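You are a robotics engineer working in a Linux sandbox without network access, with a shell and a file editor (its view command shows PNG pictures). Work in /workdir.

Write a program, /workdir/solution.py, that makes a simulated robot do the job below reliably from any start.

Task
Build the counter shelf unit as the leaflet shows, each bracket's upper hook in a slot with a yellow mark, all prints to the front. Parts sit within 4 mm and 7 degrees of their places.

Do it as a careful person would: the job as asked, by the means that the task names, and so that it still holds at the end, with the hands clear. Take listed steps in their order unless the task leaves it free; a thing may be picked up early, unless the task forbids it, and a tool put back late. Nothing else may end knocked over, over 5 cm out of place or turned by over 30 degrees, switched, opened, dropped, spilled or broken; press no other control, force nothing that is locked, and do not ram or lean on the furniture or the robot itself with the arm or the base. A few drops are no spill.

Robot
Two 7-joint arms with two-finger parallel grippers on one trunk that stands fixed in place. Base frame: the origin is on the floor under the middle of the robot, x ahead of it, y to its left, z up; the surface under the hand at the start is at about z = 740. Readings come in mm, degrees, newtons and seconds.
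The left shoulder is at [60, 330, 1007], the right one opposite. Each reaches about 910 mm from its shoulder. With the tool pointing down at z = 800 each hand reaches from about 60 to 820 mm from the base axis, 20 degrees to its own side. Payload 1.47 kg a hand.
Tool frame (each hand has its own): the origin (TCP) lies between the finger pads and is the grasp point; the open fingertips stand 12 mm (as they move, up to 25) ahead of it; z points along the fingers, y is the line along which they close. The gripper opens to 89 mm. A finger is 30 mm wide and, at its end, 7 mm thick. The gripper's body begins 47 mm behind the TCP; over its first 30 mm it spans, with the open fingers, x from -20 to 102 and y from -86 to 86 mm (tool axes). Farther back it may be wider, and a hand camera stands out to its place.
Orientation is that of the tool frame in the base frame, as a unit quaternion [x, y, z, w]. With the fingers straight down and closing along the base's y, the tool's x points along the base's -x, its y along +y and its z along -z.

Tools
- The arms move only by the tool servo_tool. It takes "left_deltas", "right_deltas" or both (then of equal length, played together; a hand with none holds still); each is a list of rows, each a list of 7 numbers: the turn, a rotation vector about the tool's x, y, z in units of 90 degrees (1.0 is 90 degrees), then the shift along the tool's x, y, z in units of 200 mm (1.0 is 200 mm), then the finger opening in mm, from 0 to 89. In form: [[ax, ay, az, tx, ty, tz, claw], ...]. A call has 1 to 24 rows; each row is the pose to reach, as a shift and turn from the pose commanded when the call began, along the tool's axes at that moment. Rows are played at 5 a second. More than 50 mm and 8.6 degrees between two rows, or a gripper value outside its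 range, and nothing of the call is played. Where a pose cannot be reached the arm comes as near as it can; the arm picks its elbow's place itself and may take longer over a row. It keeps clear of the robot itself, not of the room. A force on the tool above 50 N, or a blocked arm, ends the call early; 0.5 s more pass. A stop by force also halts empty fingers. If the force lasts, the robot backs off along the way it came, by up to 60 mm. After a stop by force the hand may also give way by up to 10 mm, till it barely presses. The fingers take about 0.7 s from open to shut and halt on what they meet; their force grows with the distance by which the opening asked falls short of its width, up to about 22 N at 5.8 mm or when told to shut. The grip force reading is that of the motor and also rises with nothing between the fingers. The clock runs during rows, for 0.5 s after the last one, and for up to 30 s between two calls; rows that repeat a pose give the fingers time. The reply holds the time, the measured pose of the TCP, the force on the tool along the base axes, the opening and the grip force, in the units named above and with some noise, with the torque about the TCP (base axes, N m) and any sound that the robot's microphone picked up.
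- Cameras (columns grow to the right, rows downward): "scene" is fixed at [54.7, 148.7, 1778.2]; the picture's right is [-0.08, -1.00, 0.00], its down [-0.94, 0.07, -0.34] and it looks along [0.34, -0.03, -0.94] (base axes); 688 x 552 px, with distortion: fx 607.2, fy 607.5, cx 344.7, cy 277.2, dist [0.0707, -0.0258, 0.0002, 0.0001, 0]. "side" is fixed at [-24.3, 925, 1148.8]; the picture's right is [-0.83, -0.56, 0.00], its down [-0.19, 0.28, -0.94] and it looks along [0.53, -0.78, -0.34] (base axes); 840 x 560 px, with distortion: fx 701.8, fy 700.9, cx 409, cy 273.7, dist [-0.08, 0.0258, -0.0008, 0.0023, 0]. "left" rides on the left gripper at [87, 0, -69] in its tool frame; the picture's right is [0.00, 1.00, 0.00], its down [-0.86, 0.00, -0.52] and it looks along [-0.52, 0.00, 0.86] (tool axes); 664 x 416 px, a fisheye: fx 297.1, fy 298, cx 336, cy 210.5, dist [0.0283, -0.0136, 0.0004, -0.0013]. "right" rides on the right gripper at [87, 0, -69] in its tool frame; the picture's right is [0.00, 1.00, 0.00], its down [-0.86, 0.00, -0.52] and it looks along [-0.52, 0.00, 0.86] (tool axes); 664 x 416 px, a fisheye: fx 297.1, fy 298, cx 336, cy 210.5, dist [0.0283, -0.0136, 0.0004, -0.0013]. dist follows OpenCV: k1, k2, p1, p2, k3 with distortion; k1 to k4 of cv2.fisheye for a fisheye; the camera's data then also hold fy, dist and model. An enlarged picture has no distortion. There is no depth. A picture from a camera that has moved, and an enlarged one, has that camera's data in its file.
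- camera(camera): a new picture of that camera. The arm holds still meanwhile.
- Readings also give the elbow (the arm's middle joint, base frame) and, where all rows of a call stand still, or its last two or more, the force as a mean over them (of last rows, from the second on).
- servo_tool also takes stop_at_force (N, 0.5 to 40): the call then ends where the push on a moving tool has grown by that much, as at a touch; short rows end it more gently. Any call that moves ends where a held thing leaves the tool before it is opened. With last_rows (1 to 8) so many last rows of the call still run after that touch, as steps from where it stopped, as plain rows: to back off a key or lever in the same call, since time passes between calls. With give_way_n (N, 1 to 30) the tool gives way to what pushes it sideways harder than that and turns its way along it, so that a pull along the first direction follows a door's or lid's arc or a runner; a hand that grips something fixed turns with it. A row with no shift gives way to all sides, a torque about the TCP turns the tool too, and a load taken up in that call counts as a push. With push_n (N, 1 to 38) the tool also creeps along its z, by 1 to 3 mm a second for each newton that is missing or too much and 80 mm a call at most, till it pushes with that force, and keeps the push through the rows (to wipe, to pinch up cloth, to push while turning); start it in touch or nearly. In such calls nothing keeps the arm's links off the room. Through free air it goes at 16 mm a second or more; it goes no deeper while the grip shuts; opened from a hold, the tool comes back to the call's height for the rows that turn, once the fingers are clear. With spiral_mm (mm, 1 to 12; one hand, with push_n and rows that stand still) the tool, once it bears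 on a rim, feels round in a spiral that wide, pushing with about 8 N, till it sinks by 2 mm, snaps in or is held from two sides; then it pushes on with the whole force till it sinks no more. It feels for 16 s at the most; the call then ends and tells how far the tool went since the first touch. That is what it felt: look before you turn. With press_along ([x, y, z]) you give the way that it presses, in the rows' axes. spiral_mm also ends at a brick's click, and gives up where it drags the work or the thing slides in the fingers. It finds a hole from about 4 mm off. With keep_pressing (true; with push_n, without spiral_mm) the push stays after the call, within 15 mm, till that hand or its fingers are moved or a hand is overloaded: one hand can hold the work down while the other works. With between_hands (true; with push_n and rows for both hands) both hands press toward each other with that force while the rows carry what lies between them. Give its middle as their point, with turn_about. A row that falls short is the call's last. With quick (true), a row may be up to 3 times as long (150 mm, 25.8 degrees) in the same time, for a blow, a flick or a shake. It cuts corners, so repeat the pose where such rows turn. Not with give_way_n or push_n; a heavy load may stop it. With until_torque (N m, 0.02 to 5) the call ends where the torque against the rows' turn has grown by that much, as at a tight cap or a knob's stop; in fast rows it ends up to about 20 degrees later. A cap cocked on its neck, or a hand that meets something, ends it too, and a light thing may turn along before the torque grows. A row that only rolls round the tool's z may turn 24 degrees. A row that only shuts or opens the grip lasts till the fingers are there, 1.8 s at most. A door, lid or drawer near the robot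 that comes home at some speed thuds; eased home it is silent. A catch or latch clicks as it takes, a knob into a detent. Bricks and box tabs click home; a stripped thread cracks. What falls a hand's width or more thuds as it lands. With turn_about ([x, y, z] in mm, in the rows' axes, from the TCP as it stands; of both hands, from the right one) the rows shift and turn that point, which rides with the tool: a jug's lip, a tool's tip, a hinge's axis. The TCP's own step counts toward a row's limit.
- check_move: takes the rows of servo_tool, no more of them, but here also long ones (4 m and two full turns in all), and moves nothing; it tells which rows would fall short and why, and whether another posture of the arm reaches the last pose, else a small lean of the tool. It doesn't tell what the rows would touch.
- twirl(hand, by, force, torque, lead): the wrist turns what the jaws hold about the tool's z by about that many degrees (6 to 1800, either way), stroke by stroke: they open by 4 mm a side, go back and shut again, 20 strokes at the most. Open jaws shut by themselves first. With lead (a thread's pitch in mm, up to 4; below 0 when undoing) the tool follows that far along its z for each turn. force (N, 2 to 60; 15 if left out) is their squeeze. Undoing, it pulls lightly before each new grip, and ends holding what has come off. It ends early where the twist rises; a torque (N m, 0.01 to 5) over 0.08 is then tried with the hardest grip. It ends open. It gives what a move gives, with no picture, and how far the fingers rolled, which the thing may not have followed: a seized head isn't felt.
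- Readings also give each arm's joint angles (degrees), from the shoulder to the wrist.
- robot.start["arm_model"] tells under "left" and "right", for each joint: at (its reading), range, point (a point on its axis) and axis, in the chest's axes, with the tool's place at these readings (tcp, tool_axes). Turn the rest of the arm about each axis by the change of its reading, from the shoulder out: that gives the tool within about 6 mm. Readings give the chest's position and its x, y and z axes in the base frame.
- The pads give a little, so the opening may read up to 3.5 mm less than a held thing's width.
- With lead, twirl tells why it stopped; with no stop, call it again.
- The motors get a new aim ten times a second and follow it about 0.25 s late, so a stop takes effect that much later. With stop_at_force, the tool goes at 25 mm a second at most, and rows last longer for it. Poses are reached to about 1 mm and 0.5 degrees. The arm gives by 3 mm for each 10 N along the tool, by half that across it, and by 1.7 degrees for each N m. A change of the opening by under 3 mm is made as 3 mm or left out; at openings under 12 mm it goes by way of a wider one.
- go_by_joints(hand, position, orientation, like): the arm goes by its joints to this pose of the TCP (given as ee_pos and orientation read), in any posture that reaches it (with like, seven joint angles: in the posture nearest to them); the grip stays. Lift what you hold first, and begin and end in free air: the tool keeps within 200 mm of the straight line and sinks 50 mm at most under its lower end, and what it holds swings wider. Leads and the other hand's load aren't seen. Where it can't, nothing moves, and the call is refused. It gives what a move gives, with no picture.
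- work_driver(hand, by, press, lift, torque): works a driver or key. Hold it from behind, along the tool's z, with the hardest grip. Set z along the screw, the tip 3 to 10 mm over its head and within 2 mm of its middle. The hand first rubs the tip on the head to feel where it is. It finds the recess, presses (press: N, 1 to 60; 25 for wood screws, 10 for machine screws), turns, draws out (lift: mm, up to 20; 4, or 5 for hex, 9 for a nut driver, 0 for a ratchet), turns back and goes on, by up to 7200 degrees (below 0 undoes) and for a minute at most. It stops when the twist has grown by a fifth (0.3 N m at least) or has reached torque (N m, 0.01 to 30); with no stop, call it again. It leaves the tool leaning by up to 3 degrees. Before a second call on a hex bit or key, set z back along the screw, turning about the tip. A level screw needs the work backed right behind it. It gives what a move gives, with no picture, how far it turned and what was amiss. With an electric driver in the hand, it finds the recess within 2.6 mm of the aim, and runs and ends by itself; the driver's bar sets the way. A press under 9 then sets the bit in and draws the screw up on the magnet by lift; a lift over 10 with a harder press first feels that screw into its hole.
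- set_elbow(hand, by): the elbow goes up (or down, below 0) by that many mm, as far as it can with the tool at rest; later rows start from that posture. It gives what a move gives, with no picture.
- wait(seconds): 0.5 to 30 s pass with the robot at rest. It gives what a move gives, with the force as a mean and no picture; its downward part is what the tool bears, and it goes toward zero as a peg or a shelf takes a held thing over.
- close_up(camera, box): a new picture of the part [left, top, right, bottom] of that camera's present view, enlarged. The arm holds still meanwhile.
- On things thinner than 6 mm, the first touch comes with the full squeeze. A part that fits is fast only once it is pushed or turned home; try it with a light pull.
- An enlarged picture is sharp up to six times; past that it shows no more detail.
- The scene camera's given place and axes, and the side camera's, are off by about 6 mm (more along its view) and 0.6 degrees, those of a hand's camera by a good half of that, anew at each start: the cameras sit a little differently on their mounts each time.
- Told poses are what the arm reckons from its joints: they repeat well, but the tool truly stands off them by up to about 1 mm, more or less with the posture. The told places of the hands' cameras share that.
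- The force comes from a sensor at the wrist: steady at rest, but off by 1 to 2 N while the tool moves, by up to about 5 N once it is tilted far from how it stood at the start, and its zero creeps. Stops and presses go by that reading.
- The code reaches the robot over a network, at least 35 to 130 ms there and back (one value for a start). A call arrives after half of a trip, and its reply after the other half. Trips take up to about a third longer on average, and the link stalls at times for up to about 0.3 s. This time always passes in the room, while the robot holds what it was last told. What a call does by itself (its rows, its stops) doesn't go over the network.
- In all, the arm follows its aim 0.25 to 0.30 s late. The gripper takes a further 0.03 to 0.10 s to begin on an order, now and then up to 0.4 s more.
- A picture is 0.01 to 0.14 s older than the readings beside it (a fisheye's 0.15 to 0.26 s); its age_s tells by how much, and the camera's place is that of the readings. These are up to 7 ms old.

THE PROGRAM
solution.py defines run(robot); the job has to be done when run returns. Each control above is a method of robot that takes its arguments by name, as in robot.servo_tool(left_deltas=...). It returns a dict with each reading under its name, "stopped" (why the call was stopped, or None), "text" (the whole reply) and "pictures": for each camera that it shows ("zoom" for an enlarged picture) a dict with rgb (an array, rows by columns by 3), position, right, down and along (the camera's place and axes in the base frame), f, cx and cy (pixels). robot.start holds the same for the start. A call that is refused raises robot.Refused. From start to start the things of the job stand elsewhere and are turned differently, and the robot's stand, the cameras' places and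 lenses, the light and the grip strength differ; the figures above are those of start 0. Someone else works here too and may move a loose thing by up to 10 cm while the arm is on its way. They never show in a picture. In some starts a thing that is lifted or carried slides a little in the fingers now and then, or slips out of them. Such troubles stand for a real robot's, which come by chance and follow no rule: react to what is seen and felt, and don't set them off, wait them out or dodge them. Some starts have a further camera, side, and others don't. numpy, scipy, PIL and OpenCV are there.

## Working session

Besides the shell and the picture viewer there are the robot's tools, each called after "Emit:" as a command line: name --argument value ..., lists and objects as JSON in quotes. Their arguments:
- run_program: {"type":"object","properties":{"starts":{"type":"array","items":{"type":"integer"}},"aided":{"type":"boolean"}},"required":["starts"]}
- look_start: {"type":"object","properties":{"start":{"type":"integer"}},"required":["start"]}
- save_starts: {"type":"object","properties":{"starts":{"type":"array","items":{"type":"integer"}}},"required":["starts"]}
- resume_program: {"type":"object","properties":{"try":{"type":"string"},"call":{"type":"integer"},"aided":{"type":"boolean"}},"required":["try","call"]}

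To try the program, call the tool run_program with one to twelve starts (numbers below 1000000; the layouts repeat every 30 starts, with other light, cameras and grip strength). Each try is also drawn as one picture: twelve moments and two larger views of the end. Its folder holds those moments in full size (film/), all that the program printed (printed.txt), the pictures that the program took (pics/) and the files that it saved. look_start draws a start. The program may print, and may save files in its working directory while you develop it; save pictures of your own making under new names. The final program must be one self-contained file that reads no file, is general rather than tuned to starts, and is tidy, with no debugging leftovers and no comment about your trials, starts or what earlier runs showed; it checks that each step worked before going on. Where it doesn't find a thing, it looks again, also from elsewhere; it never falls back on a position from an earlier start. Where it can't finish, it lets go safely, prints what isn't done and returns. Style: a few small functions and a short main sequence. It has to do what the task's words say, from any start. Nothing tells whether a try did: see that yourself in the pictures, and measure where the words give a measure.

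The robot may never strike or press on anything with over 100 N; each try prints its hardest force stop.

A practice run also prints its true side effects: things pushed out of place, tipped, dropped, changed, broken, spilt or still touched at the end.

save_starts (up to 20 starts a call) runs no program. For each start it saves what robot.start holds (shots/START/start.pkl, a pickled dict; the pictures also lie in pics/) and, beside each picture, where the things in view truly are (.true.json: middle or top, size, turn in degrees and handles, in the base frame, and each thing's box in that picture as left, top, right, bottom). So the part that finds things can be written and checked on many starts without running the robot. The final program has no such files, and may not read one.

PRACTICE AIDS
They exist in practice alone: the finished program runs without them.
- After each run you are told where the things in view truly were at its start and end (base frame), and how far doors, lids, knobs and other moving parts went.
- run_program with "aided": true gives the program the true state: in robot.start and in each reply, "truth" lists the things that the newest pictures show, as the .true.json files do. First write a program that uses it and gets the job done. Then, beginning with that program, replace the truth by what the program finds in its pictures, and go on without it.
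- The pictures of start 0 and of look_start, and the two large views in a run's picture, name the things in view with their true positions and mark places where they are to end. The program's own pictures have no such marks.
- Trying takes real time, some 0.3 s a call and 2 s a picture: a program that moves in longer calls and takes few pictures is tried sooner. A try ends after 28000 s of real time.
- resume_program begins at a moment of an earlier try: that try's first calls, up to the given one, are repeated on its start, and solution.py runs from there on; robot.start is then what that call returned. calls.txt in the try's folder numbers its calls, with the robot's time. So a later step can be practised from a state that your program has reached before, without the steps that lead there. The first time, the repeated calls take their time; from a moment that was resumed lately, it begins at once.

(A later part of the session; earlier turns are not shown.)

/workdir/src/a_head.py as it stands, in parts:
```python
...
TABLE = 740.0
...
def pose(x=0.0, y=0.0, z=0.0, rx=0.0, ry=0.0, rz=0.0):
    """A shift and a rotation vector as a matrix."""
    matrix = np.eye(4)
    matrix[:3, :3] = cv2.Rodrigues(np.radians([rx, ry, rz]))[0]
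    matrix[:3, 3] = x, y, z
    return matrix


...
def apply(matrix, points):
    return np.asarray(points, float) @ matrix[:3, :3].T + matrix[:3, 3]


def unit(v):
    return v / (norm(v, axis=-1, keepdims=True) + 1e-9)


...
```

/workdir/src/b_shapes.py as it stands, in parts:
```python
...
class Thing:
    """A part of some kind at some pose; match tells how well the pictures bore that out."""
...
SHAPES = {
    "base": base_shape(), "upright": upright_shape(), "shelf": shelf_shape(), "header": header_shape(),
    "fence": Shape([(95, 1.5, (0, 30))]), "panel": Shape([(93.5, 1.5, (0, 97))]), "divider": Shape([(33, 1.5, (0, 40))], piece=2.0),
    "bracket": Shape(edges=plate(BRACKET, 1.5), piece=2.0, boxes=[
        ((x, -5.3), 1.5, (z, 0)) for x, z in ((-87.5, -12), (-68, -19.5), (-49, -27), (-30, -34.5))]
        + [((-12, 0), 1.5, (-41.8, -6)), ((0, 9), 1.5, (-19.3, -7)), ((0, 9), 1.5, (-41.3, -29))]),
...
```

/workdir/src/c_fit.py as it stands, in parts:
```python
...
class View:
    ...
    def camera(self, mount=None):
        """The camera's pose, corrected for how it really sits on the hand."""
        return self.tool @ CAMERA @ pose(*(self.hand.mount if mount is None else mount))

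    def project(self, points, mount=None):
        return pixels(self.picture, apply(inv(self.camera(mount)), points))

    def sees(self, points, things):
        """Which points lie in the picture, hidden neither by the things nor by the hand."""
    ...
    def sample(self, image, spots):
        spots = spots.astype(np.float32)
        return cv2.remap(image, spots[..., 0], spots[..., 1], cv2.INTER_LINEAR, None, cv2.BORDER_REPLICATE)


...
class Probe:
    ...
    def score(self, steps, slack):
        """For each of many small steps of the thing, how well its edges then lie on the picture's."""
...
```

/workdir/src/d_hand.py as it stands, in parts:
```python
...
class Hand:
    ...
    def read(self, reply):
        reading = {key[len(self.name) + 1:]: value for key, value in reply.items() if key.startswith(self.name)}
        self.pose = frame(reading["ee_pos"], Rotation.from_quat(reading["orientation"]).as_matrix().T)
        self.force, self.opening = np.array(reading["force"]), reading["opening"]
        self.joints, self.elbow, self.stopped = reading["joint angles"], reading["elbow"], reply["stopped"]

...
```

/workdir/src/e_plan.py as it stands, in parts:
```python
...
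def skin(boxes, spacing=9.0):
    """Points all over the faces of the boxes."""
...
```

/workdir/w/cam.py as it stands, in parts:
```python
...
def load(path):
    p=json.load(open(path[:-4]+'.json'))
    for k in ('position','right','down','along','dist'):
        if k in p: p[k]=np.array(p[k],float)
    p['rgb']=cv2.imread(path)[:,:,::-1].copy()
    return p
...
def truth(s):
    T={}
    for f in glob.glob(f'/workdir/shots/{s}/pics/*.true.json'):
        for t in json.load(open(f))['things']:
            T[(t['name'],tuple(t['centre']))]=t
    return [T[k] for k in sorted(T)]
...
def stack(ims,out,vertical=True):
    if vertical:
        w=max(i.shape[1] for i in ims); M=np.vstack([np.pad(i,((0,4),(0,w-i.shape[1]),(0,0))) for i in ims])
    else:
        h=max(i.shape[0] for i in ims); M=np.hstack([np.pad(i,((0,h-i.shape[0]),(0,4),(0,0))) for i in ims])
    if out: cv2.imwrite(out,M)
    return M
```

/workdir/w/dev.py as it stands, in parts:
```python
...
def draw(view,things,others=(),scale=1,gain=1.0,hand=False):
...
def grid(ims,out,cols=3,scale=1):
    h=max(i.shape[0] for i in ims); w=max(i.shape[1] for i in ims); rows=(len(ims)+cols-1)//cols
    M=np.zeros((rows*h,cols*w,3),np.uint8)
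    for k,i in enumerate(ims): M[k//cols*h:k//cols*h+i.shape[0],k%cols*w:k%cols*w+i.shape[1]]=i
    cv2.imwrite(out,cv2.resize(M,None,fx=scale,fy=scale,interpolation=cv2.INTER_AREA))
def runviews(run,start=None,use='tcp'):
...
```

View /workdir/start0/pics/000_scene.png

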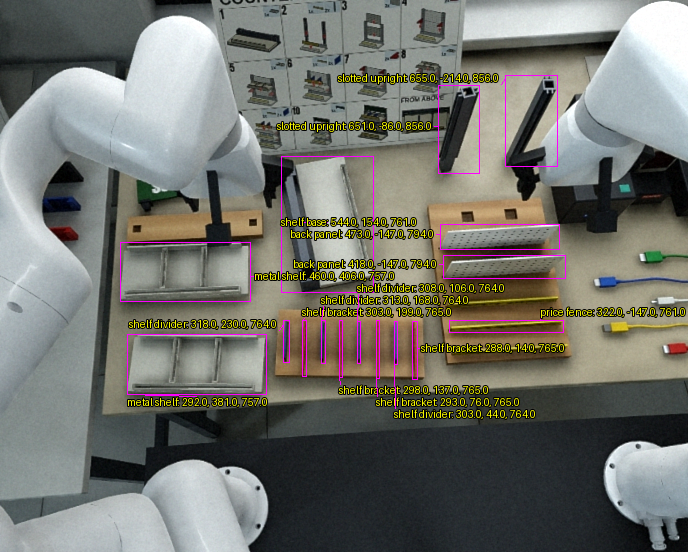

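```bash
cd /workdir; ls runs; ls runs/015_start30 runs/015_start30/pics; python3 -c "
import pickle
for t in pickle.load(open('runs/015_start30/truth.pkl','rb')): print({k:v for k,v in t.items() if k!='box'})
"; cat > w/t2.py <<'E'
exec(open('/workdir/w/dev.py').read())
V,H=runviews(15,int(sys.argv[1]))
grid([draw(v,[]) for v in V if v.tag=='survey'],'/workdir/pics/t.png',cols=3,scale=0.9)
E
python3 w/t2.py 37
```

```text
003_start0
004_start2
005_start2
006_start2
007_start2
008_start2
009_start2
010_start2
011_start0
011_start1
011_start4
011_start5
012_start2
013_start1
013_start2
014_start2
015_start30
015_start33
015_start37
015_start43
015_start44
015_start48
015_start51
015_start52
015_start53
015_start58
runs/015_start30:
calls.txt
film
film.png
pics
printed.txt
solution.py
truth.pkl
views.pkl

runs/015_start30/pics:
000_left.json
000_left.png
000_right.json
000_right.png
000_scene.json
000_scene.png
000_side.json
000_side.png
013_right.json
013_right.png
016_right.json
016_right.png
020_right.json
020_right.png
023_right.json
023_right.png
027_zoom.json
027_zoom.png
031_zoom.json
031_zoom.png
035_zoom.json
035_zoom.png
040_left.json
040_left.png
044_left.json
044_left.png
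047_left.json
047_left.png
051_left.json
051_left.png
055_zoom.json
055_zoom.png
059_zoom.json
059_zoom.png
063_zoom.json
063_zoom.png
066_zoom.json
066_zoom.png
{'name': 'shelf base', 'centre': [544.0, 154.0, 761.0], 'size': [250.0, 130.0, 43.0], 'yaw': 8.0, 'tilt': 0, 'foot_top_z': [740.0, 783.0]}
{'name': 'slotted upright', 'centre': [651.0, -86.0, 856.0], 'size': [34.0, 20.0, 232.0], 'yaw': 101.0, 'tilt': 0, 'foot_top_z': [740.0, 972.0]}
{'name': 'back panel', 'centre': [418.0, -147.0, 794.0], 'size': [187.0, 3.0, 97.0], 'yaw': -90.0, 'tilt': 3, 'foot_top_z': [746.0, 843.0]}
{'name': 'slotted upright', 'centre': [655.0, -214.0, 856.0], 'size': [34.0, 20.0, 232.0], 'yaw': -4.0, 'tilt': 0, 'foot_top_z': [740.0, 972.0]}
{'name': 'back panel', 'centre': [473.0, -147.0, 794.0], 'size': [187.0, 3.0, 97.0], 'yaw': -90.0, 'tilt': 3, 'foot_top_z': [746.0, 843.0]}
{'name': 'shelf bracket', 'centre': [303.0, 199.0, 765.0], 'size': [3.0, 97.0, 42.0], 'yaw': -95.0, 'tilt': 0, 'foot_top_z': [744.0, 786.0]}
{'name': 'shelf divider', 'centre': [318.0, 230.0, 764.0], 'size': [66.0, 3.0, 40.0], 'yaw': -5.0, 'tilt': 1, 'foot_top_z': [744.0, 784.0]}
{'name': 'shelf bracket', 'centre': [298.0, 137.0, 765.0], 'size': [3.0, 97.0, 42.0], 'yaw': -95.0, 'tilt': 0, 'foot_top_z': [744.0, 786.0]}
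{'name': 'shelf divider', 'centre': [313.0, 168.0, 764.0], 'size': [66.0, 3.0, 40.0], 'yaw': -5.0, 'tilt': 1, 'foot_top_z': [744.0, 784.0]}
{'name': 'metal shelf', 'centre': [292.0, 381.0, 757.0], 'size': [223.0, 92.0, 34.0], 'yaw': -94.0, 'tilt': 0, 'foot_top_z': [740.0, 774.0]}
{'name': 'price fence', 'centre': [322.0, -147.0, 761.0], 'size': [190.0, 3.0, 30.0], 'yaw': -90.0, 'tilt': 0, 'foot_top_z': [746.0, 776.0]}
{'name': 'shelf bracket', 'centre': [293.0, 76.0, 765.0], 'size': [3.0, 97.0, 42.0], 'yaw': -95.0, 'tilt': 0, 'foot_top_z': [744.0, 786.0]}
{'name': 'shelf divider', 'centre': [308.0, 106.0, 764.0], 'size': [66.0, 3.0, 40.0], 'yaw': -5.0, 'tilt': 1, 'foot_top_z': [744.0, 784.0]}
{'name': 'shelf bracket', 'centre': [288.0, 14.0, 765.0], 'size': [3.0, 97.0, 42.0], 'yaw': -95.0, 'tilt': 0, 'foot_top_z': [744.0, 786.0]}
{'name': 'shelf divider', 'centre': [303.0, 44.0, 764.0], 'size': [66.0, 3.0, 40.0], 'yaw': -5.0, 'tilt': 1, 'foot_top_z': [744.0, 784.0]}
{'name': 'metal shelf', 'centre': [460.0, 406.0, 757.0], 'size': [223.0, 92.0, 34.0], 'yaw': -91.0, 'tilt': 0, 'foot_top_z': [740.0, 774.0]}
```

View /workdir/pics/t.png

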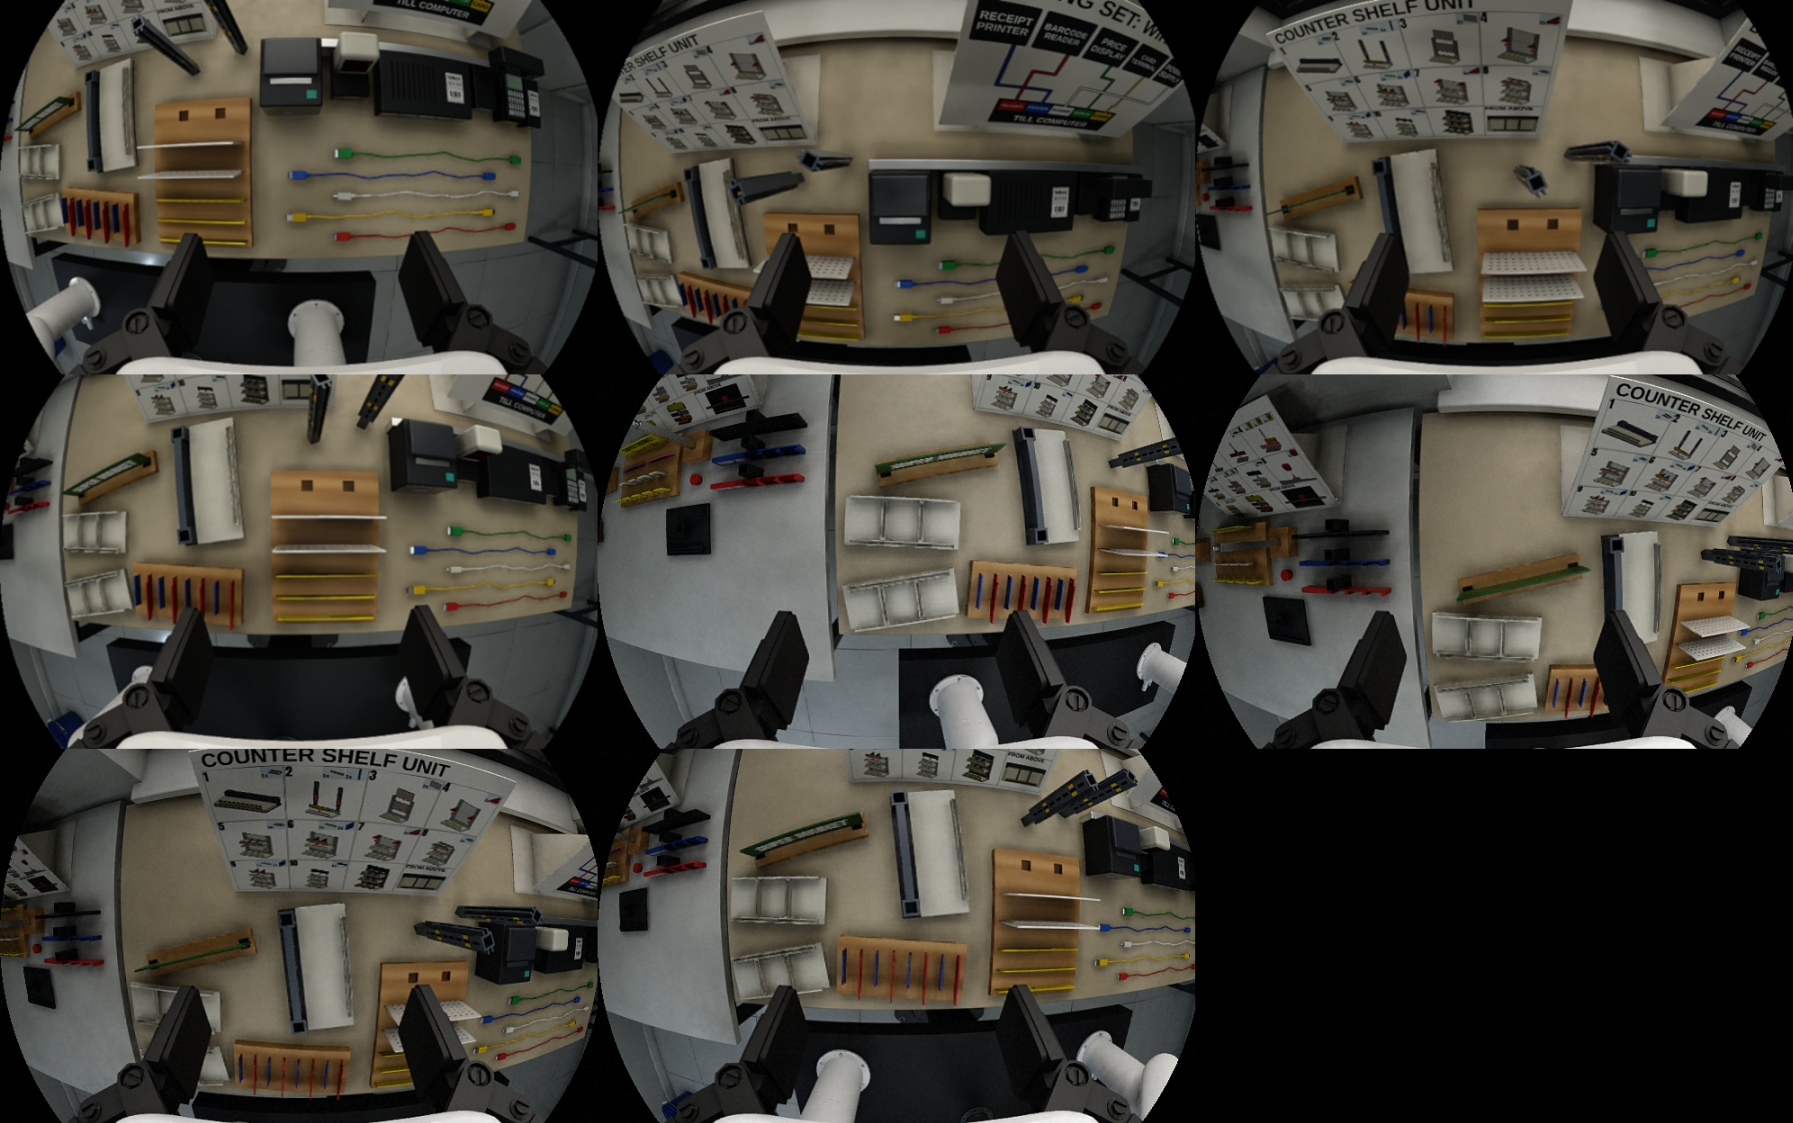

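```bash
cd /workdir; cat w/cam.py | head -40; cat > w/aid.py <<'E'
"""truth -> Things (dev only)"""
KIND={'shelf base':'base','slotted upright':'upright','back panel':'panel','shelf bracket':'bracket','shelf divider':'divider','metal shelf':'shelf','price fence':'fence'}
def thing_of(t):
    k=KIND.get(t['name'],'header' if 'header' in t['name'] else None)
    if k is None: return None
    P=pose(*t['centre'],rz=t['yaw']+(90 if k=='bracket' else 0))
    T=Thing(k,P@pose(*-SHAPES[k].bounds.mean(0))); T.truth=t; return T
def layout_truth(s):
    out=[]
    for f in glob.glob(f'/workdir/shots/{s%30}/pics/*.true.json')+glob.glob(f'/workdir/shots/{s%30}/*.true.json'):
        d=json.load(open(f)); d=d if isinstance(d,list) else d.get('things',d)
        for t in d:
            if not any(o['name']==t['name'] and norm(np.subtract(o['centre'],t['centre']))<3 for o in out): out.append(t)
    return out
E
cat > w/t2.py <<'E'
exec(open('/workdir/w/dev.py').read()); exec(open('/workdir/w/aid.py').read())
for s in range(30):
    L=layout_truth(s); h=[t for t in L if 'header' in t['name']]
    print(s,len(L),[(t['centre'],t['size'],t['yaw'],t['tilt'],t['foot_top_z']) for t in h], set(t['name'] for t in L if thing_of(t) is None))
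E
python3 w/t2.py; grep -n -i -A30 "truly" runs/015_start30/*.txt | head -20
```

```text
import numpy as np, cv2, json, pickle, glob
def load(path):
    p=json.load(open(path[:-4]+'.json'))
    for k in ('position','right','down','along','dist'):
        if k in p: p[k]=np.array(p[k],float)
    p['rgb']=cv2.imread(path)[:,:,::-1].copy()
    return p
def start(s): return pickle.load(open(f'/workdir/shots/{s}/start.pkl','rb'))
def truth(s):
    T={}
    for f in glob.glob(f'/workdir/shots/{s}/pics/*.true.json'):
        for t in json.load(open(f))['things']:
            T[(t['name'],tuple(t['centre']))]=t
    return [T[k] for k in sorted(T)]
def project(p,X):
    X=np.asarray(X,float)
    R=np.array([p['right'],p['down'],p['along']],float)
    c=(X-p['position'])@R.T
    x,y,z=c[...,0],c[...,1],c[...,2]
    d=p.get('dist')
    if d is None:
        u,v=x/z,y/z
    elif p['model']=='fisheye':
        r=np.hypot(x,y)+1e-9; t=np.arctan2(r,z); t2=t*t
        td=t*(1+t2*(d[0]+t2*(d[1]+t2*(d[2]+t2*d[3]))))
        u,v=x/r*td,y/r*td
    else:
        a,b=x/z,y/z; r2=a*a+b*b; k=1+r2*(d[0]+r2*(d[1]+r2*d[4]))
        u=a*k+2*d[2]*a*b+d[3]*(r2+2*a*a); v=b*k+d[2]*(r2+2*b*b)+2*d[3]*a*b
    return np.stack([p['cx']+p['f']*u,p['cy']+p.get('fy',p['f'])*v],-1)
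def ortho(p,z,x0=150,x1=900,y0=-450,y1=700,res=1.5):
    xs=np.arange(x1,x0,-res); ys=np.arange(y1,y0,-res)
    X,Y=np.meshgrid(xs,ys,indexing='ij')
    uv=project(p,np.stack([X,Y,np.full_like(X,z)],-1)).astype(np.float32)
    return cv2.remap(p['rgb'],uv[...,0],uv[...,1],cv2.INTER_LINEAR)
def rect(p,o,u,v,ur,vr,res=8,gain=1.0,tick=5):
    """plane view; u to the right, v up; ticks in mm"""
    o,u,v=map(lambda a:np.array(a,float),(o,u,v))
    us=np.arange(ur[0],ur[1],1/res); vs=np.arange(vr[1],vr[0],-1/res)
    X=o+us[None,:,None]*u+vs[:,None,None]*v
0 16 [] set()
1 16 [] set()
2 16 [] set()
3 16 [] set()
4 16 [] set()
5 16 [] set()
6 16 [] set()
7 16 [] set()
8 16 [] set()
9 16 [] set()
10 16 [] set()
11 16 [] set()
12 16 [] set()
13 16 [] set()
14 16 [] set()
15 16 [] set()
16 16 [] set()
17 16 [] set()
18 16 [] set()
19 16 [] set()
20 16 [] set()
21 16 [] set()
22 16 [] set()
23 16 [] set()
24 16 [] set()
25 16 [] set()
26 16 [] set()
27 16 [] set()
28 16 [] set()
29 16 [] set()
```

```bash
cd /workdir; cat > w/t2.py <<'E'
exec(open('/workdir/w/dev.py').read()); exec(open('/workdir/w/aid.py').read())
for s in (30,33,37,43,44,48,51,52,53,58):
    V,H=runviews(15,s); V=[v for v in V if v.tag=='survey']
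    T=[thing_of(t) for t in layout_truth(s)]
    out={}
    gx,gy=np.meshgrid(np.arange(250,750,10),np.arange(-400,500,10)); G=np.stack([gx,gy,gx*0+740],-1).reshape(-1,3)
    for v in V:
        ok=v.sees(G,T); out.setdefault('table',[]).append(v.sample(v.rgb,v.project(G[ok])[None])[0])
        for t in T:
            P=apply(t.pose,skin(t.shape.boxes,6)); P=P[P[:,2]>762] if t.kind not in('base','shelf') else P
            ok=v.sees(P,T)
            if ok.sum(): out.setdefault(t.kind,[]).append(v.sample(v.rgb,v.project(P[ok])[None])[0])
    print(s,' '.join('%s %s'%(k[:4],np.median(np.vstack(c),0).astype(int)) for k,c in sorted(out.items())))
E
python3 w/t2.py; cat > w/t3.py <<'E'
exec(open('/workdir/w/dev.py').read())
ims=[]
for s in (30,33,43,44,48,51,52,53,58):
    V,H=runviews(15,s); ims.append(draw([v for v in V if v.tag=='survey'][-1],[])[:330,40:620])
grid(ims,'/workdir/pics/t.png',cols=3,scale=1)
E
python3 w/t3.py
```

```text
30 base [129 123 104] brac [123  82  49] divi [118  87  56] fenc [149 113  49] pane [157 136 113] shel [153 145 122] tabl [152 129  92] upri [66 64 54]
33 base [87 77 62] brac [84 35 18] divi [58 41 34] fenc [102  77  19] pane [115 104  92] shel [80 73 63] tabl [90 73 52] upri [35 33 31]
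37 base [88 85 75] brac [68 22 11] divi [34 29 38] fenc [99 78 25] pane [118 112 102] shel [95 93 82] tabl [101  89  67] upri [30 31 29]
43 base [77 73 62] brac [90 30 14] divi [54 42 47] fenc [94 72 13] pane [131 118 101] shel [102  95  80] tabl [89 76 52] upri [44 41 37]
44 base [82 79 74] brac [78 31 18] divi [42 36 44] fenc [111  93  24] pane [138 133 126] shel [76 75 69] tabl [83 71 53] upri [27 27 25]
48 base [80 80 70] brac [72 27 17] divi [40 35 42] fenc [92 81 25] pane [105 103  94] shel [84 86 76] tabl [91 84 65] upri [24 25 24]
51 base [89 84 71] brac [89 35 18] divi [54 45 47] fenc [125  99  27] pane [135 124 108] shel [105 100  84] tabl [110  93  66] upri [33 31 27]
52 base [88 78 63] brac [79 23  9] divi [48 33 34] fenc [95 71  9] pane [149 134 115] shel [86 77 62] tabl [90 74 51] upri [46 39 29]
53 base [101 103  97] brac [82 38 26] divi [52 45 50] fenc [130 112  45] pane [136 132 121] shel [104 108 102] tabl [110 103  85] upri [33 36 39]
58 base [58 53 41] brac [59 17  8] divi [30 23 28] fenc [59 37 12] pane [64 55 43] shel [70 65 53] tabl [61 53 41] upri [18 16 14]
```

View /workdir/pics/t.png

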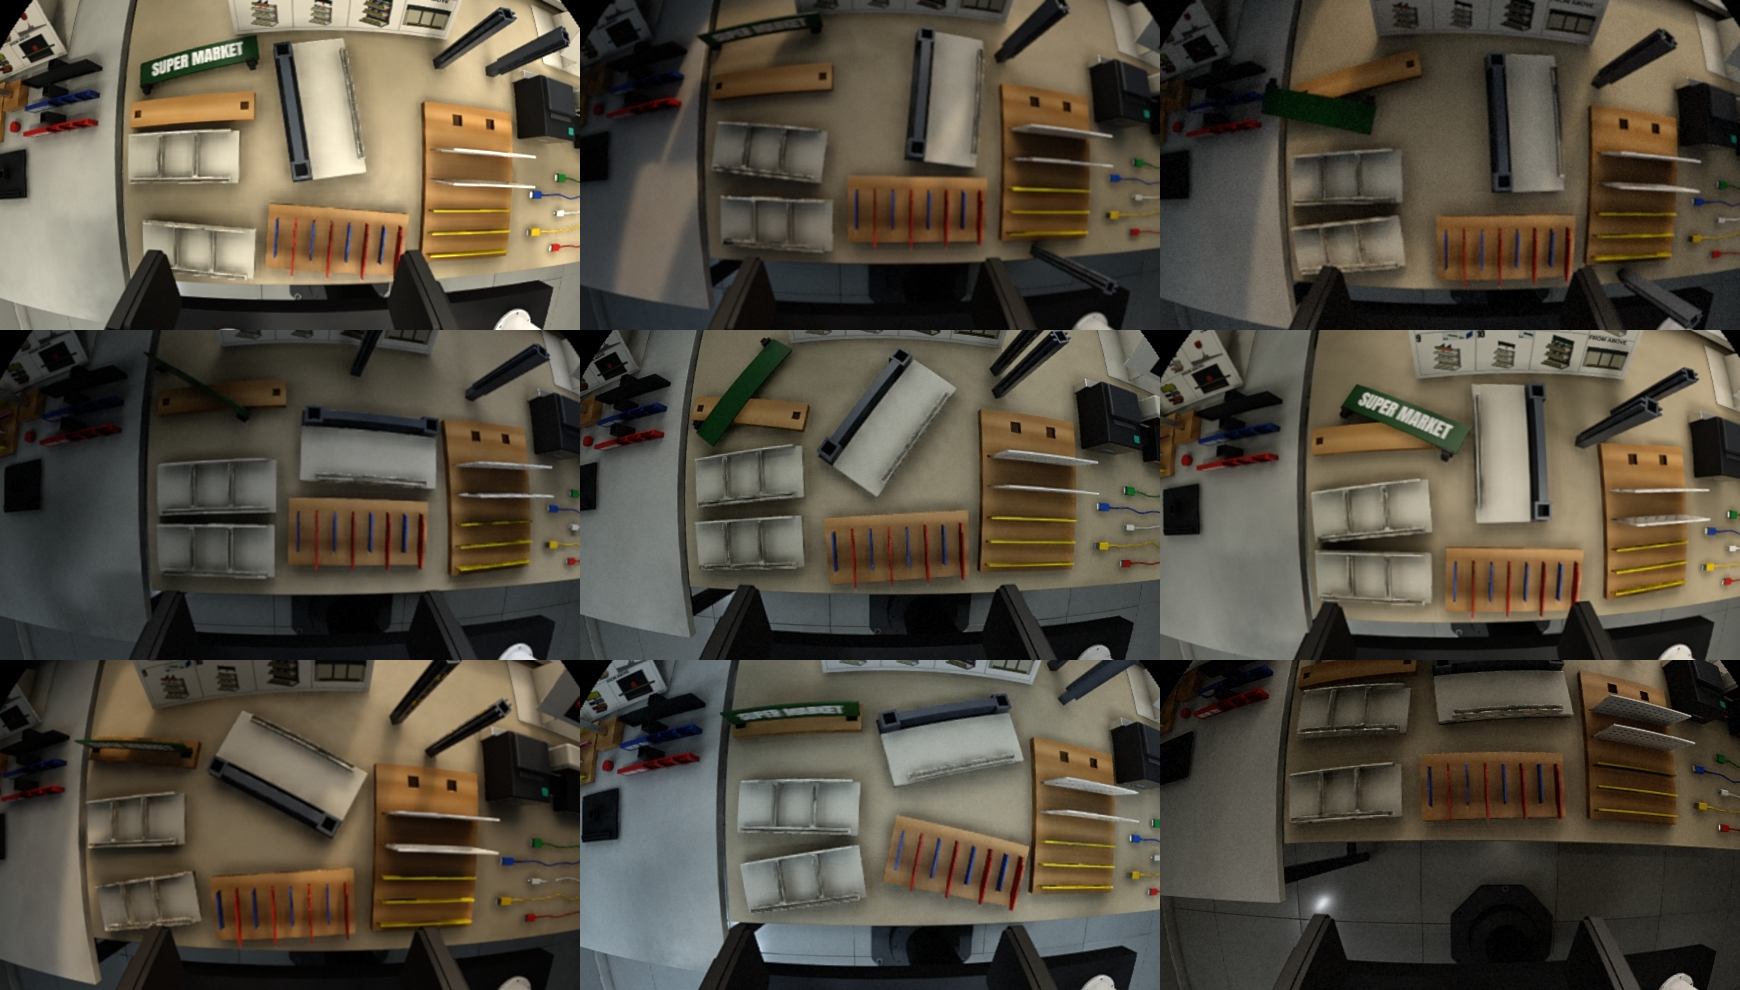

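```bash
cd /workdir; cat > src/f_find.py <<'E'

# ---------------------------------------------------------------- finding parts on the table

TINTS = {"base": (-0.5, -0.5, 0), "upright": (-0.5, -0.5, 0), "shelf": (-5, 0, 5), "header": (-3, 3, 0),
         "fence": (-2, 4, -2), "panel": (0, 0, 1.5), "divider": (-2, 0, 2), "bracket": (2, -2.5, 0.5)}
STANCES = {"base": [pose()], "upright": [pose()], "shelf": [pose()], "fence": [pose(z=6)], "panel": [pose(z=6)],
           "divider": [pose(z=4)], "bracket": [pose(z=46)], "header": [pose(z=6), pose(z=12, rx=90)]}


class Atlas:
    """Survey pictures thrown onto level planes, where whatever has that height coincides in all of them."""

    CELL = 3.0
    GRID = np.stack(np.meshgrid(np.arange(130, 960, CELL), np.arange(-520, 700, CELL)), -1)

    def __init__(self, views):
        self.views, self.planes = views, {}

    def plane(self, z):
        """For each view, the log colours on the plane and where they count."""
        if z not in self.planes:
            points = np.dstack([self.GRID, np.full(self.GRID.shape[:2], z)])
            self.planes[z] = []
            for view in self.views:
                seen = view.sees(points[::4, ::4].reshape(-1, 3), []).reshape(points[::4, ::4].shape[:2])
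                seen = cv2.resize(cv2.erode(seen.astype(np.float32), None), points.shape[1::-1])
                far = norm(points - view.camera()[:3, 3], axis=-1).astype(np.float32)
                colours = view.sample(view.rgb, view.project(points))
                self.planes[z].append((np.log(colours + 0.1 * np.median(view.rgb) + 2), seen * (500 / far) ** 4))
        return self.planes[z]

    def tint(self, kind, z):
        """How much more of a part's colour each spot has than its surroundings, from -1 to 1."""
        total, weights = 0, 0.2
        for colours, weight in self.plane(z):
            tint = colours @ np.float32(TINTS[kind])
            around = cv2.blur(tint * weight, (61, 61)) / (cv2.blur(weight, (61, 61)) + 1e-3)
            total, weights = total + weight * np.tanh(tint - around), weights + weight
        return total / weights

    def guesses(self, kind, stance, count):
        """The poses at which a part's outline best frames its colour, each with its score."""
        shape = SHAPES[kind]
        stance = pose(*-apply(stance, shape.bounds.mean(0))[:2], TABLE) @ stance
        blocks = np.array([apply(stance, list(itertools.product(*b.T))) for b in shape.boxes])
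        top = blocks[..., 2].max()
        levels = {"shelf": [TABLE + 14], "upright": [top - 200, top - 140, top - 70, top]}.get(kind, [top - 3])
        maps = [self.tint(kind, round(z)) for z in levels]
        yaws = np.arange(0, 180, 30 if kind == "upright" else 3)
        scores = np.array([sum(cv2.filter2D(m, -1, self.stencil(blocks, z, yaw), borderType=cv2.BORDER_CONSTANT)
                               for m, z in zip(maps, levels)) for yaw in yaws]) / len(levels)
        best = scores.max(0)
        rows, columns = np.nonzero(best == cv2.dilate(best, np.ones((9, 9))))
        order = np.argsort(-best[rows, columns])[:count]
        return [(best[r, c], pose(*self.GRID[r, c], rz=yaws[scores[:, r, c].argmax()]) @ stance)
                for r, c in zip(rows[order], columns[order])]

    def stencil(self, blocks, z, yaw):
        """Weights that take the mean over a part's section at a height, less the mean around it."""
        half = int(norm(blocks[..., :2], axis=-1).max() / self.CELL) + 6
        inside = np.zeros((2 * half + 1,) * 2, np.uint8)
        for block in blocks[(blocks[..., 2].min(1) <= z) & (z <= blocks[..., 2].max(1) + 1)]:
            corners = apply(pose(rz=yaw), block)[:, :2] / self.CELL + half
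            cv2.fillConvexPoly(inside, cv2.convexHull(np.int32(corners * 16)), 1, shift=4)
        ring = cv2.dilate(inside, None, iterations=4) - cv2.dilate(inside, None)
        return np.float32(inside / inside.sum() - ring / ring.sum())
E
cat > w/t2.py <<'E'
exec(open('/workdir/w/dev.py').read()); exec(open('/workdir/w/aid.py').read())
import time
N=dict(base=1,upright=2,shelf=2,fence=3,panel=2,divider=4,bracket=4,header=1)
kinds=sys.argv[1].split(',') if len(sys.argv)>1 else N
for s in (30,33,37,43,44,48,51,52,53,58):
    V,H=runviews(15,s); V=[v for v in V if v.tag=='survey']
    T=[thing_of(t) for t in layout_truth(s)]
    A=Atlas(V); t0=time.time(); line=''
    mid=lambda k,P: apply(P,SHAPES[k].bounds.mean(0))
    for k in kinds:
        for st in STANCES[k]:
            G=A.guesses(k,st,N[k]+2); line+=' |'+k[:3]
            for sc,P in G:
                d=min([norm(mid(k,P)-mid(k,t.pose)) for t in T if t.kind==k] or [999])
                line+=' %.2f%s'%(sc,'*' if d<8 else '+' if d<16 else '')
    print(s,line,'%.0fs'%(time.time()-t0))
E
python3 w/t2.py
```

```text
30  |bas 0.39 0.39 0.38 |upr 0.41* 0.38+ 0.32 0.32 |she 0.84 0.82 0.56 0.55 |fen 0.62 0.61* 0.57 0.45 0.44 |pan 0.64* 0.56* 0.53 0.51 |div 0.86+ 0.84+ 0.78+ 0.74+ 0.53 0.51 |bra 0.47 0.46+ 0.45+ 0.39+ 0.32* 0.30 |hea 0.31 0.29 0.27 |hea 0.50 0.41 0.41 4s
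33  |bas 0.36 0.34 0.34 |upr 0.41* 0.36 0.31 0.30 |she 0.73 0.71 0.66 0.65 |fen 0.82 0.82 0.81* 0.48 0.38 |pan 1.11* 0.70* 0.50 0.49 |div 1.16* 1.05* 1.00* 0.91* 0.70 0.61 |bra 0.74* 0.68* 0.67+ 0.67* 0.51+ 0.51* |hea 0.32 0.30 0.30 |hea 0.49 0.47 0.47 4s
37  |bas 0.44 0.44 0.43 |upr 0.45* 0.42* 0.35 0.34 |she 0.63 0.62 0.61* 0.60 |fen 0.80 0.74 0.73* 0.48 0.47 |pan 0.89* 0.78* 0.65 0.63 |div 1.11* 1.09* 1.02* 0.99* 0.64 0.51 |bra 0.64+ 0.62+ 0.56* 0.56+ 0.52+ 0.40 |hea 0.71 0.33 0.32 |hea 0.51 0.49 0.45 4s
43  |bas 0.42 0.35 0.35 |upr 0.45* 0.31 0.31 0.31 |she 0.84* 0.76 0.76 0.70 |fen 0.84 0.81 0.79* 0.62 0.50 |pan 1.05* 0.90* 0.52 0.52 |div 1.07* 1.04* 1.01* 0.89* 0.68 0.65 |bra 0.66* 0.61* 0.59* 0.51* 0.48 0.38 |hea 0.36 0.34 0.34 |hea 0.50 0.49 0.47 4s
44  |bas 0.52 0.47 0.47 |upr 0.52* 0.38* 0.36 0.32 |she 0.67 0.65* 0.63 0.61 |fen 0.85 0.77* 0.71 0.37 0.36 |pan 0.91+ 0.90* 0.66* 0.63 |div 1.12* 1.07* 1.06* 0.99* 0.65 0.65 |bra 0.74* 0.71* 0.70+ 0.63* 0.63* 0.61 |hea 0.52 0.32 0.32 |hea 0.49 0.48 0.45 4s
48  |bas 0.46 0.43 0.43 |upr 0.47* 0.46* 0.35 0.32 |she 0.73 0.71 0.69 0.69 |fen 0.81 0.81* 0.74 0.69 0.43 |pan 0.94* 0.66 0.61 0.60* |div 0.97* 0.93* 0.92* 0.87* 0.67 0.60 |bra 0.50* 0.48* 0.46* 0.46* 0.43 0.38 |hea 0.31 0.31 0.30 |hea 0.55 0.48 0.48 4s
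51  |bas 0.48 0.44 0.43 |upr 0.42* 0.37* 0.35 0.33 |she 0.67* 0.64 0.64 0.62 |fen 0.78 0.75* 0.72 0.67 0.63 |pan 0.78* 0.70* 0.67 0.58 |div 1.02* 0.97* 0.92* 0.83* 0.59 0.58 |bra 0.59* 0.58+ 0.57* 0.51 0.50* 0.49 |hea 0.27 0.27 0.27 |hea 0.52 0.46 0.45 4s
52  |bas 0.41 0.39 0.38+ |upr 0.54* 0.42* 0.34 0.31 |she 0.69 0.65 0.65 0.63 |fen 0.82 0.82 0.74* 0.58 0.34 |pan 1.05* 0.95* 0.55 0.54 |div 1.16* 1.11* 1.09* 1.08* 0.80 0.77 |bra 0.70* 0.69+ 0.68* 0.66+ 0.40 0.39 |hea 0.69 0.46 0.45 |hea 0.54 0.51 0.49 4s
53  |bas 0.53 0.51 0.49 |upr 0.44* 0.43* 0.36 0.33 |she 0.63 0.60 0.59 0.57 |fen 0.71 0.68* 0.61 0.47 0.45 |pan 0.83* 0.66 0.64 0.61 |div 1.03* 1.01* 0.94* 0.86* 0.55 0.54 |bra 0.72* 0.68* 0.66+ 0.66 0.61 0.60 |hea 0.58 0.42 0.26 |hea 0.46 0.44 0.43 4s
58  |bas 0.71 0.63 0.50 |upr 0.60* 0.46* 0.35 0.35 |she 0.81+ 0.81 0.71+ 0.69 |fen 0.79* 0.76 0.68 0.45 0.42 |pan 0.90* 0.84* 0.56 0.56 |div 1.17* 1.14+ 1.09+ 1.07+ 0.77 0.72 |bra 0.74+ 0.70+ 0.68+ 0.63+ 0.50 0.49 |hea 0.48 0.33 0.33 |hea 0.50 0.48 0.47 4s
```

```bash
cd /workdir; cat > w/t3.py <<'E'
exec(open('/workdir/w/dev.py').read())
ims=[]
for s in (30,33,43):
    V,H=runviews(15,s); V=[v for v in V if v.tag=='survey']; A=Atlas(V)
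    for k,z in (('base',780),('shelf',754),('bracket',783),('upright',900)):
        m=A.tint(k,z); ims.append(cv2.cvtColor(np.uint8((m.T[::-1,::-1]+1)*127),cv2.COLOR_GRAY2BGR))
grid(ims,'/workdir/pics/t.png',cols=4,scale=1)
E
python3 w/t3.py
```

```text
(no output)
```

View /workdir/pics/t.png

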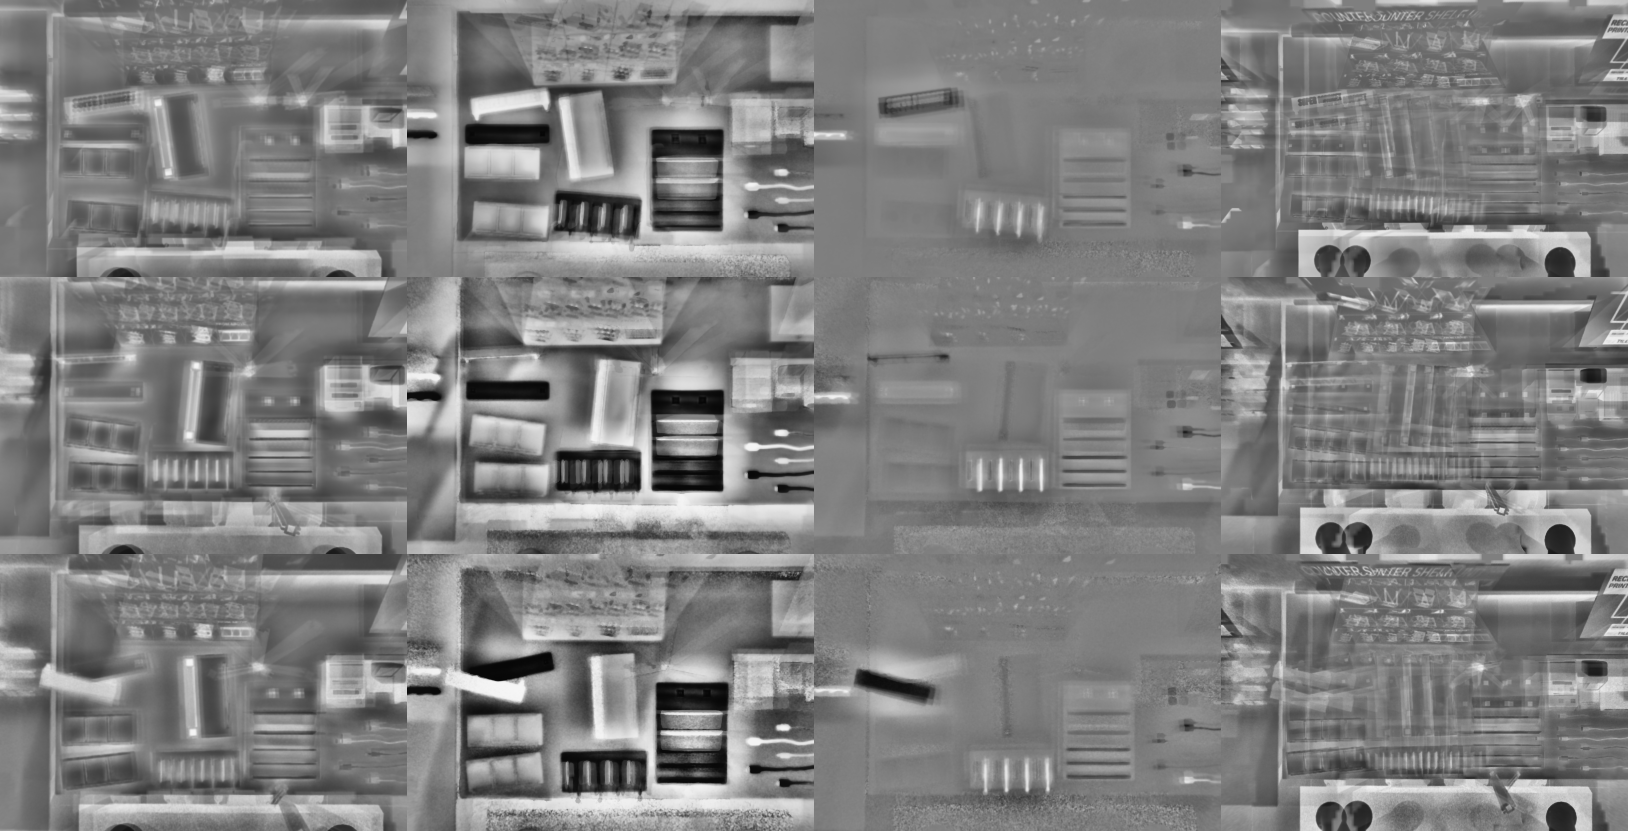

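```bash
cd /workdir; cat > w/t3.py <<'E'
exec(open('/workdir/w/dev.py').read())
ims=[]
for s in (30,53):
    V,H=runviews(15,s); V=[v for v in V if v.tag=='survey']
    for k in (2,5,6): ims.append(draw(V[k],[],gain=1.3))
grid(ims,'/workdir/pics/t.png',cols=3,scale=1)
E
python3 w/t3.py; cat w/dims.py
```

```text
import sys; sys.path.insert(0,'/workdir/w')
from dev import *
def rawshape(blocks,boxes,edges,counts=None):
    E=[*edges,*(e for b in blocks for e in wires(*b))]
    counts=counts or [max(1,round(norm(np.subtract(b,a))/3)) for a,b in E]
    s=Shape(blocks,boxes,edges); P=[]
    for (a,b),n in zip(E,counts):
        st=np.linspace(a,b,n+1); P+=zip(st[:-1],st[1:])
    s.edges=np.array(P); return s,counts
def refine(kind,build,dims,items,sig=1.5,fixed=(),viewspread=(.5,.5,.5,.1,.1,.1),rounds=5,slack0=1.0):
    """items: list of (view,pose,others); every view gets its own small pose correction"""
    names=[k for k in dims if k not in fixed]; d0=dict(dims); dims=dict(dims); poses=[p.copy() for _,p,_ in items]
    for it in range(rounds):
        SHAPES[kind],counts=rawshape(*build(**dims)); base=SHAPES[kind].edges.mean(1)
        dP=[(rawshape(*build(**{**dims,k:dims[k]+.05}),counts)[0].edges.mean(1)-base)/.05 for k in names]
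        n=len(names); N=n+6*len(items); S=[]; PR=[]
        for i,(v,_,oth) in enumerate(items):
            p=Probe(v,Thing(kind,poses[i]),oth,np.full(6,1.0)); 
            if p.count<6: continue
            idx=[int(np.argmin(np.abs(base-q).sum(1))) for q in p.points]
            s=np.zeros((p.count,N)); s[:,n+6*i:n+6*i+6]=p.slopes
            for k in range(n): s[:,k]=((v.project(apply(poses[i],p.points+.1*dP[k][idx]))-p.spots)*p.normals).sum(1)*10
            S.append(s); PR.append(p)
        spread=np.r_[[sig]*n,np.tile(viewspread,len(items))]
        prior=np.r_[[d0[k]-dims[k] for k in names],np.concatenate([vector(inv(a)@b[1]) for a,b in zip(poses,items)])]
        step=np.zeros(N)
        for slack in ([slack0,slack0*.7,.5,.4] if it<2 else [.4,.3,.3]):
            M,r=np.diag(spread**-2.),prior/spread**2
            for s,p in zip(S,PR):
                o,w=p.nearest(s@step,slack); w=.2*w/(0.5+.4*p.scale)**2; M=M+(s.T*w)@s; r=r+s.T@(w*o)
            step=np.linalg.solve(M,r)
        for k,x in zip(names,step): dims[k]+=x
        poses=[p@pose(*step[n+6*i:n+6*i+6]) for i,p in enumerate(poses)]
    sd=np.sqrt(np.diag(inv(M)))
    print(' '.join('%s=%.2f(%.2f)'%(k,dims[k],s) for k,s in zip(names,sd)))
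    print('match',np.array([p.nearest(s@step,.4)[1].mean() for s,p in zip(S,PR)]))
    SHAPES[kind]=Shape(*build(**dims)); return dims,poses
```

View /workdir/pics/t.png

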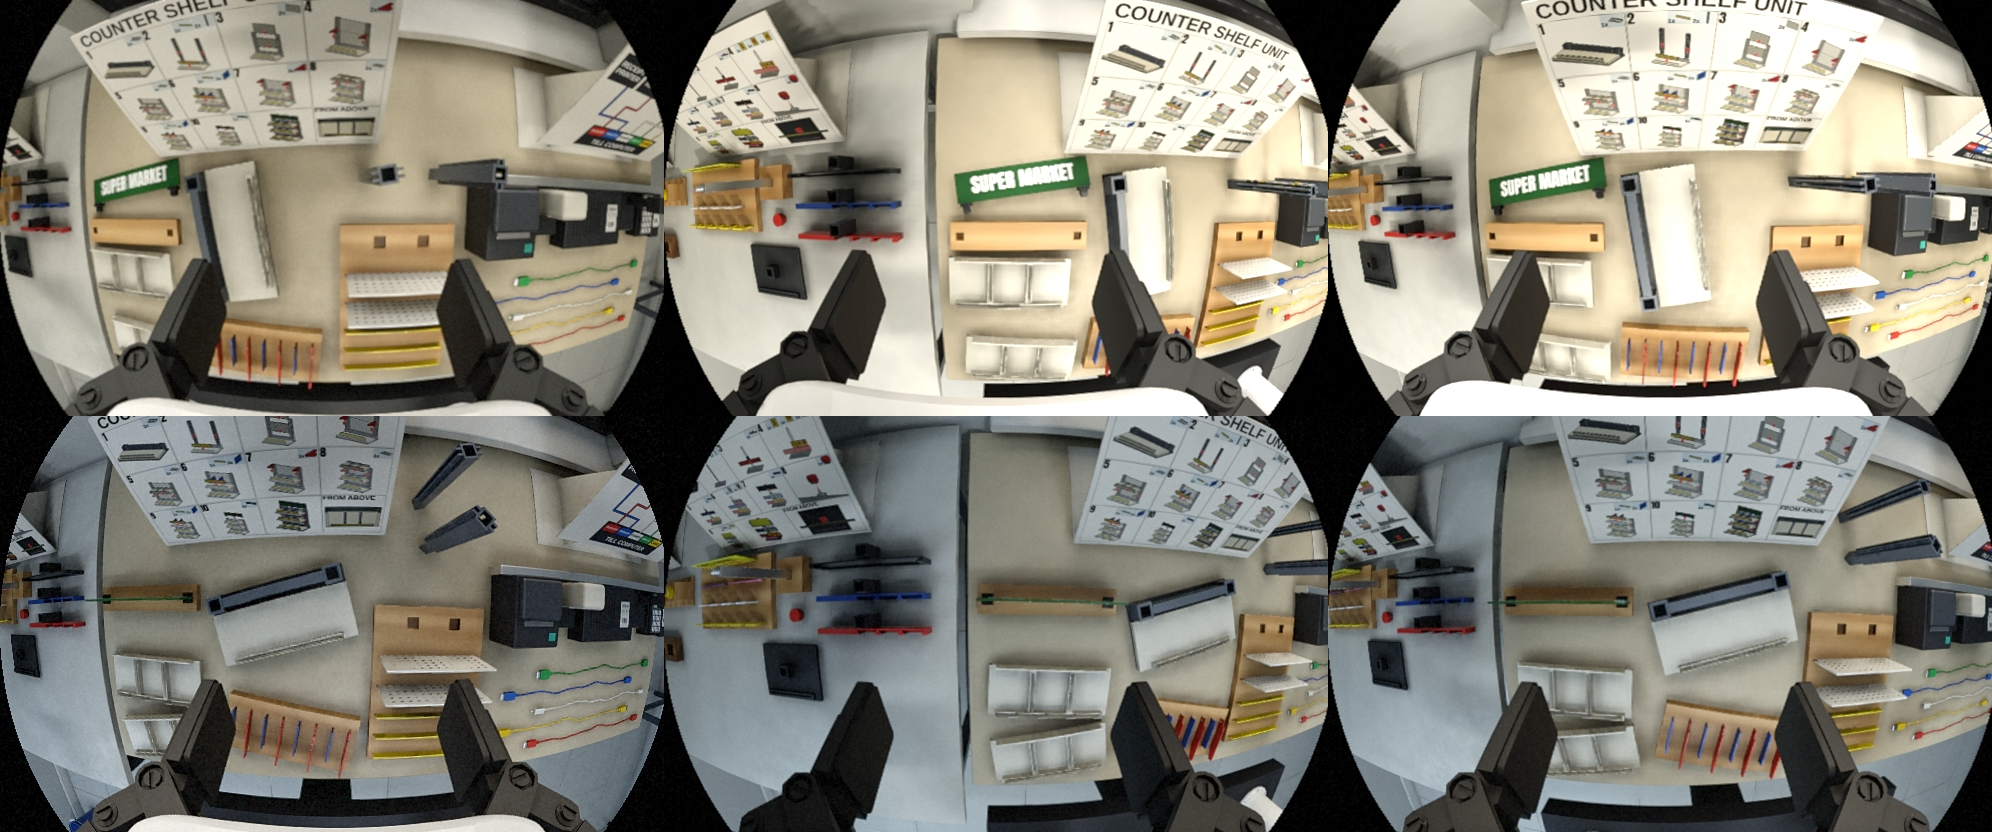

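```bash
cd /workdir; cat > w/t3.py <<'E'
exec(open('/workdir/w/dev.py').read())
from scipy.optimize import least_squares
V,H=runviews(15,30); V=[v for v in V if v.tag=='survey']
def tri(obs): 
    r=least_squares(lambda X:np.concatenate([V[k].project(X[None])[0]-uv for k,uv in obs.items()]),[700,100,800.]); print(r.x,np.abs(r.fun).max()); return r.x
bl=tri({5:(403,152),6:(260,152),2:(139,155)}); br=tri({2:(371,150),6:(498,155),5:(589,158)}); tl=tri({2:(70,35),5:(440,3)}); tr=tri({6:(554,17),5:(653,62)})
u=unit(br-bl); w=unit(tl-bl+tr-br); print(norm(br-bl),norm(tl-bl),norm(tr-br),u,w,np.degrees(np.arccos(w[2])))
ims=[]
for k in (6,2):
    us=np.arange(-20,480,1.); vs=np.arange(370,-20,-1.)
    X=bl+us[None,:,None]*u+vs[:,None,None]*w
    im=V[k].sample(V[k].picture['rgb'],V[k].project(X))[:,:,::-1].copy()
    for a in range(0,480,50): cv2.putText(im,str(a),(a+20,388),0,.35,(0,0,255)); cv2.line(im,(a+20,372),(a+20,380),(0,0,255)); cv2.line(im,(0,370-a),(12,370-a),(0,0,255))
    ims.append(im)
grid(ims,'/workdir/pics/t.png',cols=2,scale=1.3)
E
python3 w/t3.py
```

```text
[702.85 312.99 790.35] 12.211316236715618
[702.24 -90.68 814.25] 8.47857749982893
[ 849.9   321.9  1000.73] 3.7071561003427007
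[ 889.35 -124.81  978.27] 0.1074835965886507
404.381823139982 256.8288783047609 251.15312729297068 [-0.   -1.    0.06] [ 0.67 -0.05  0.75] 41.83131815267508
```

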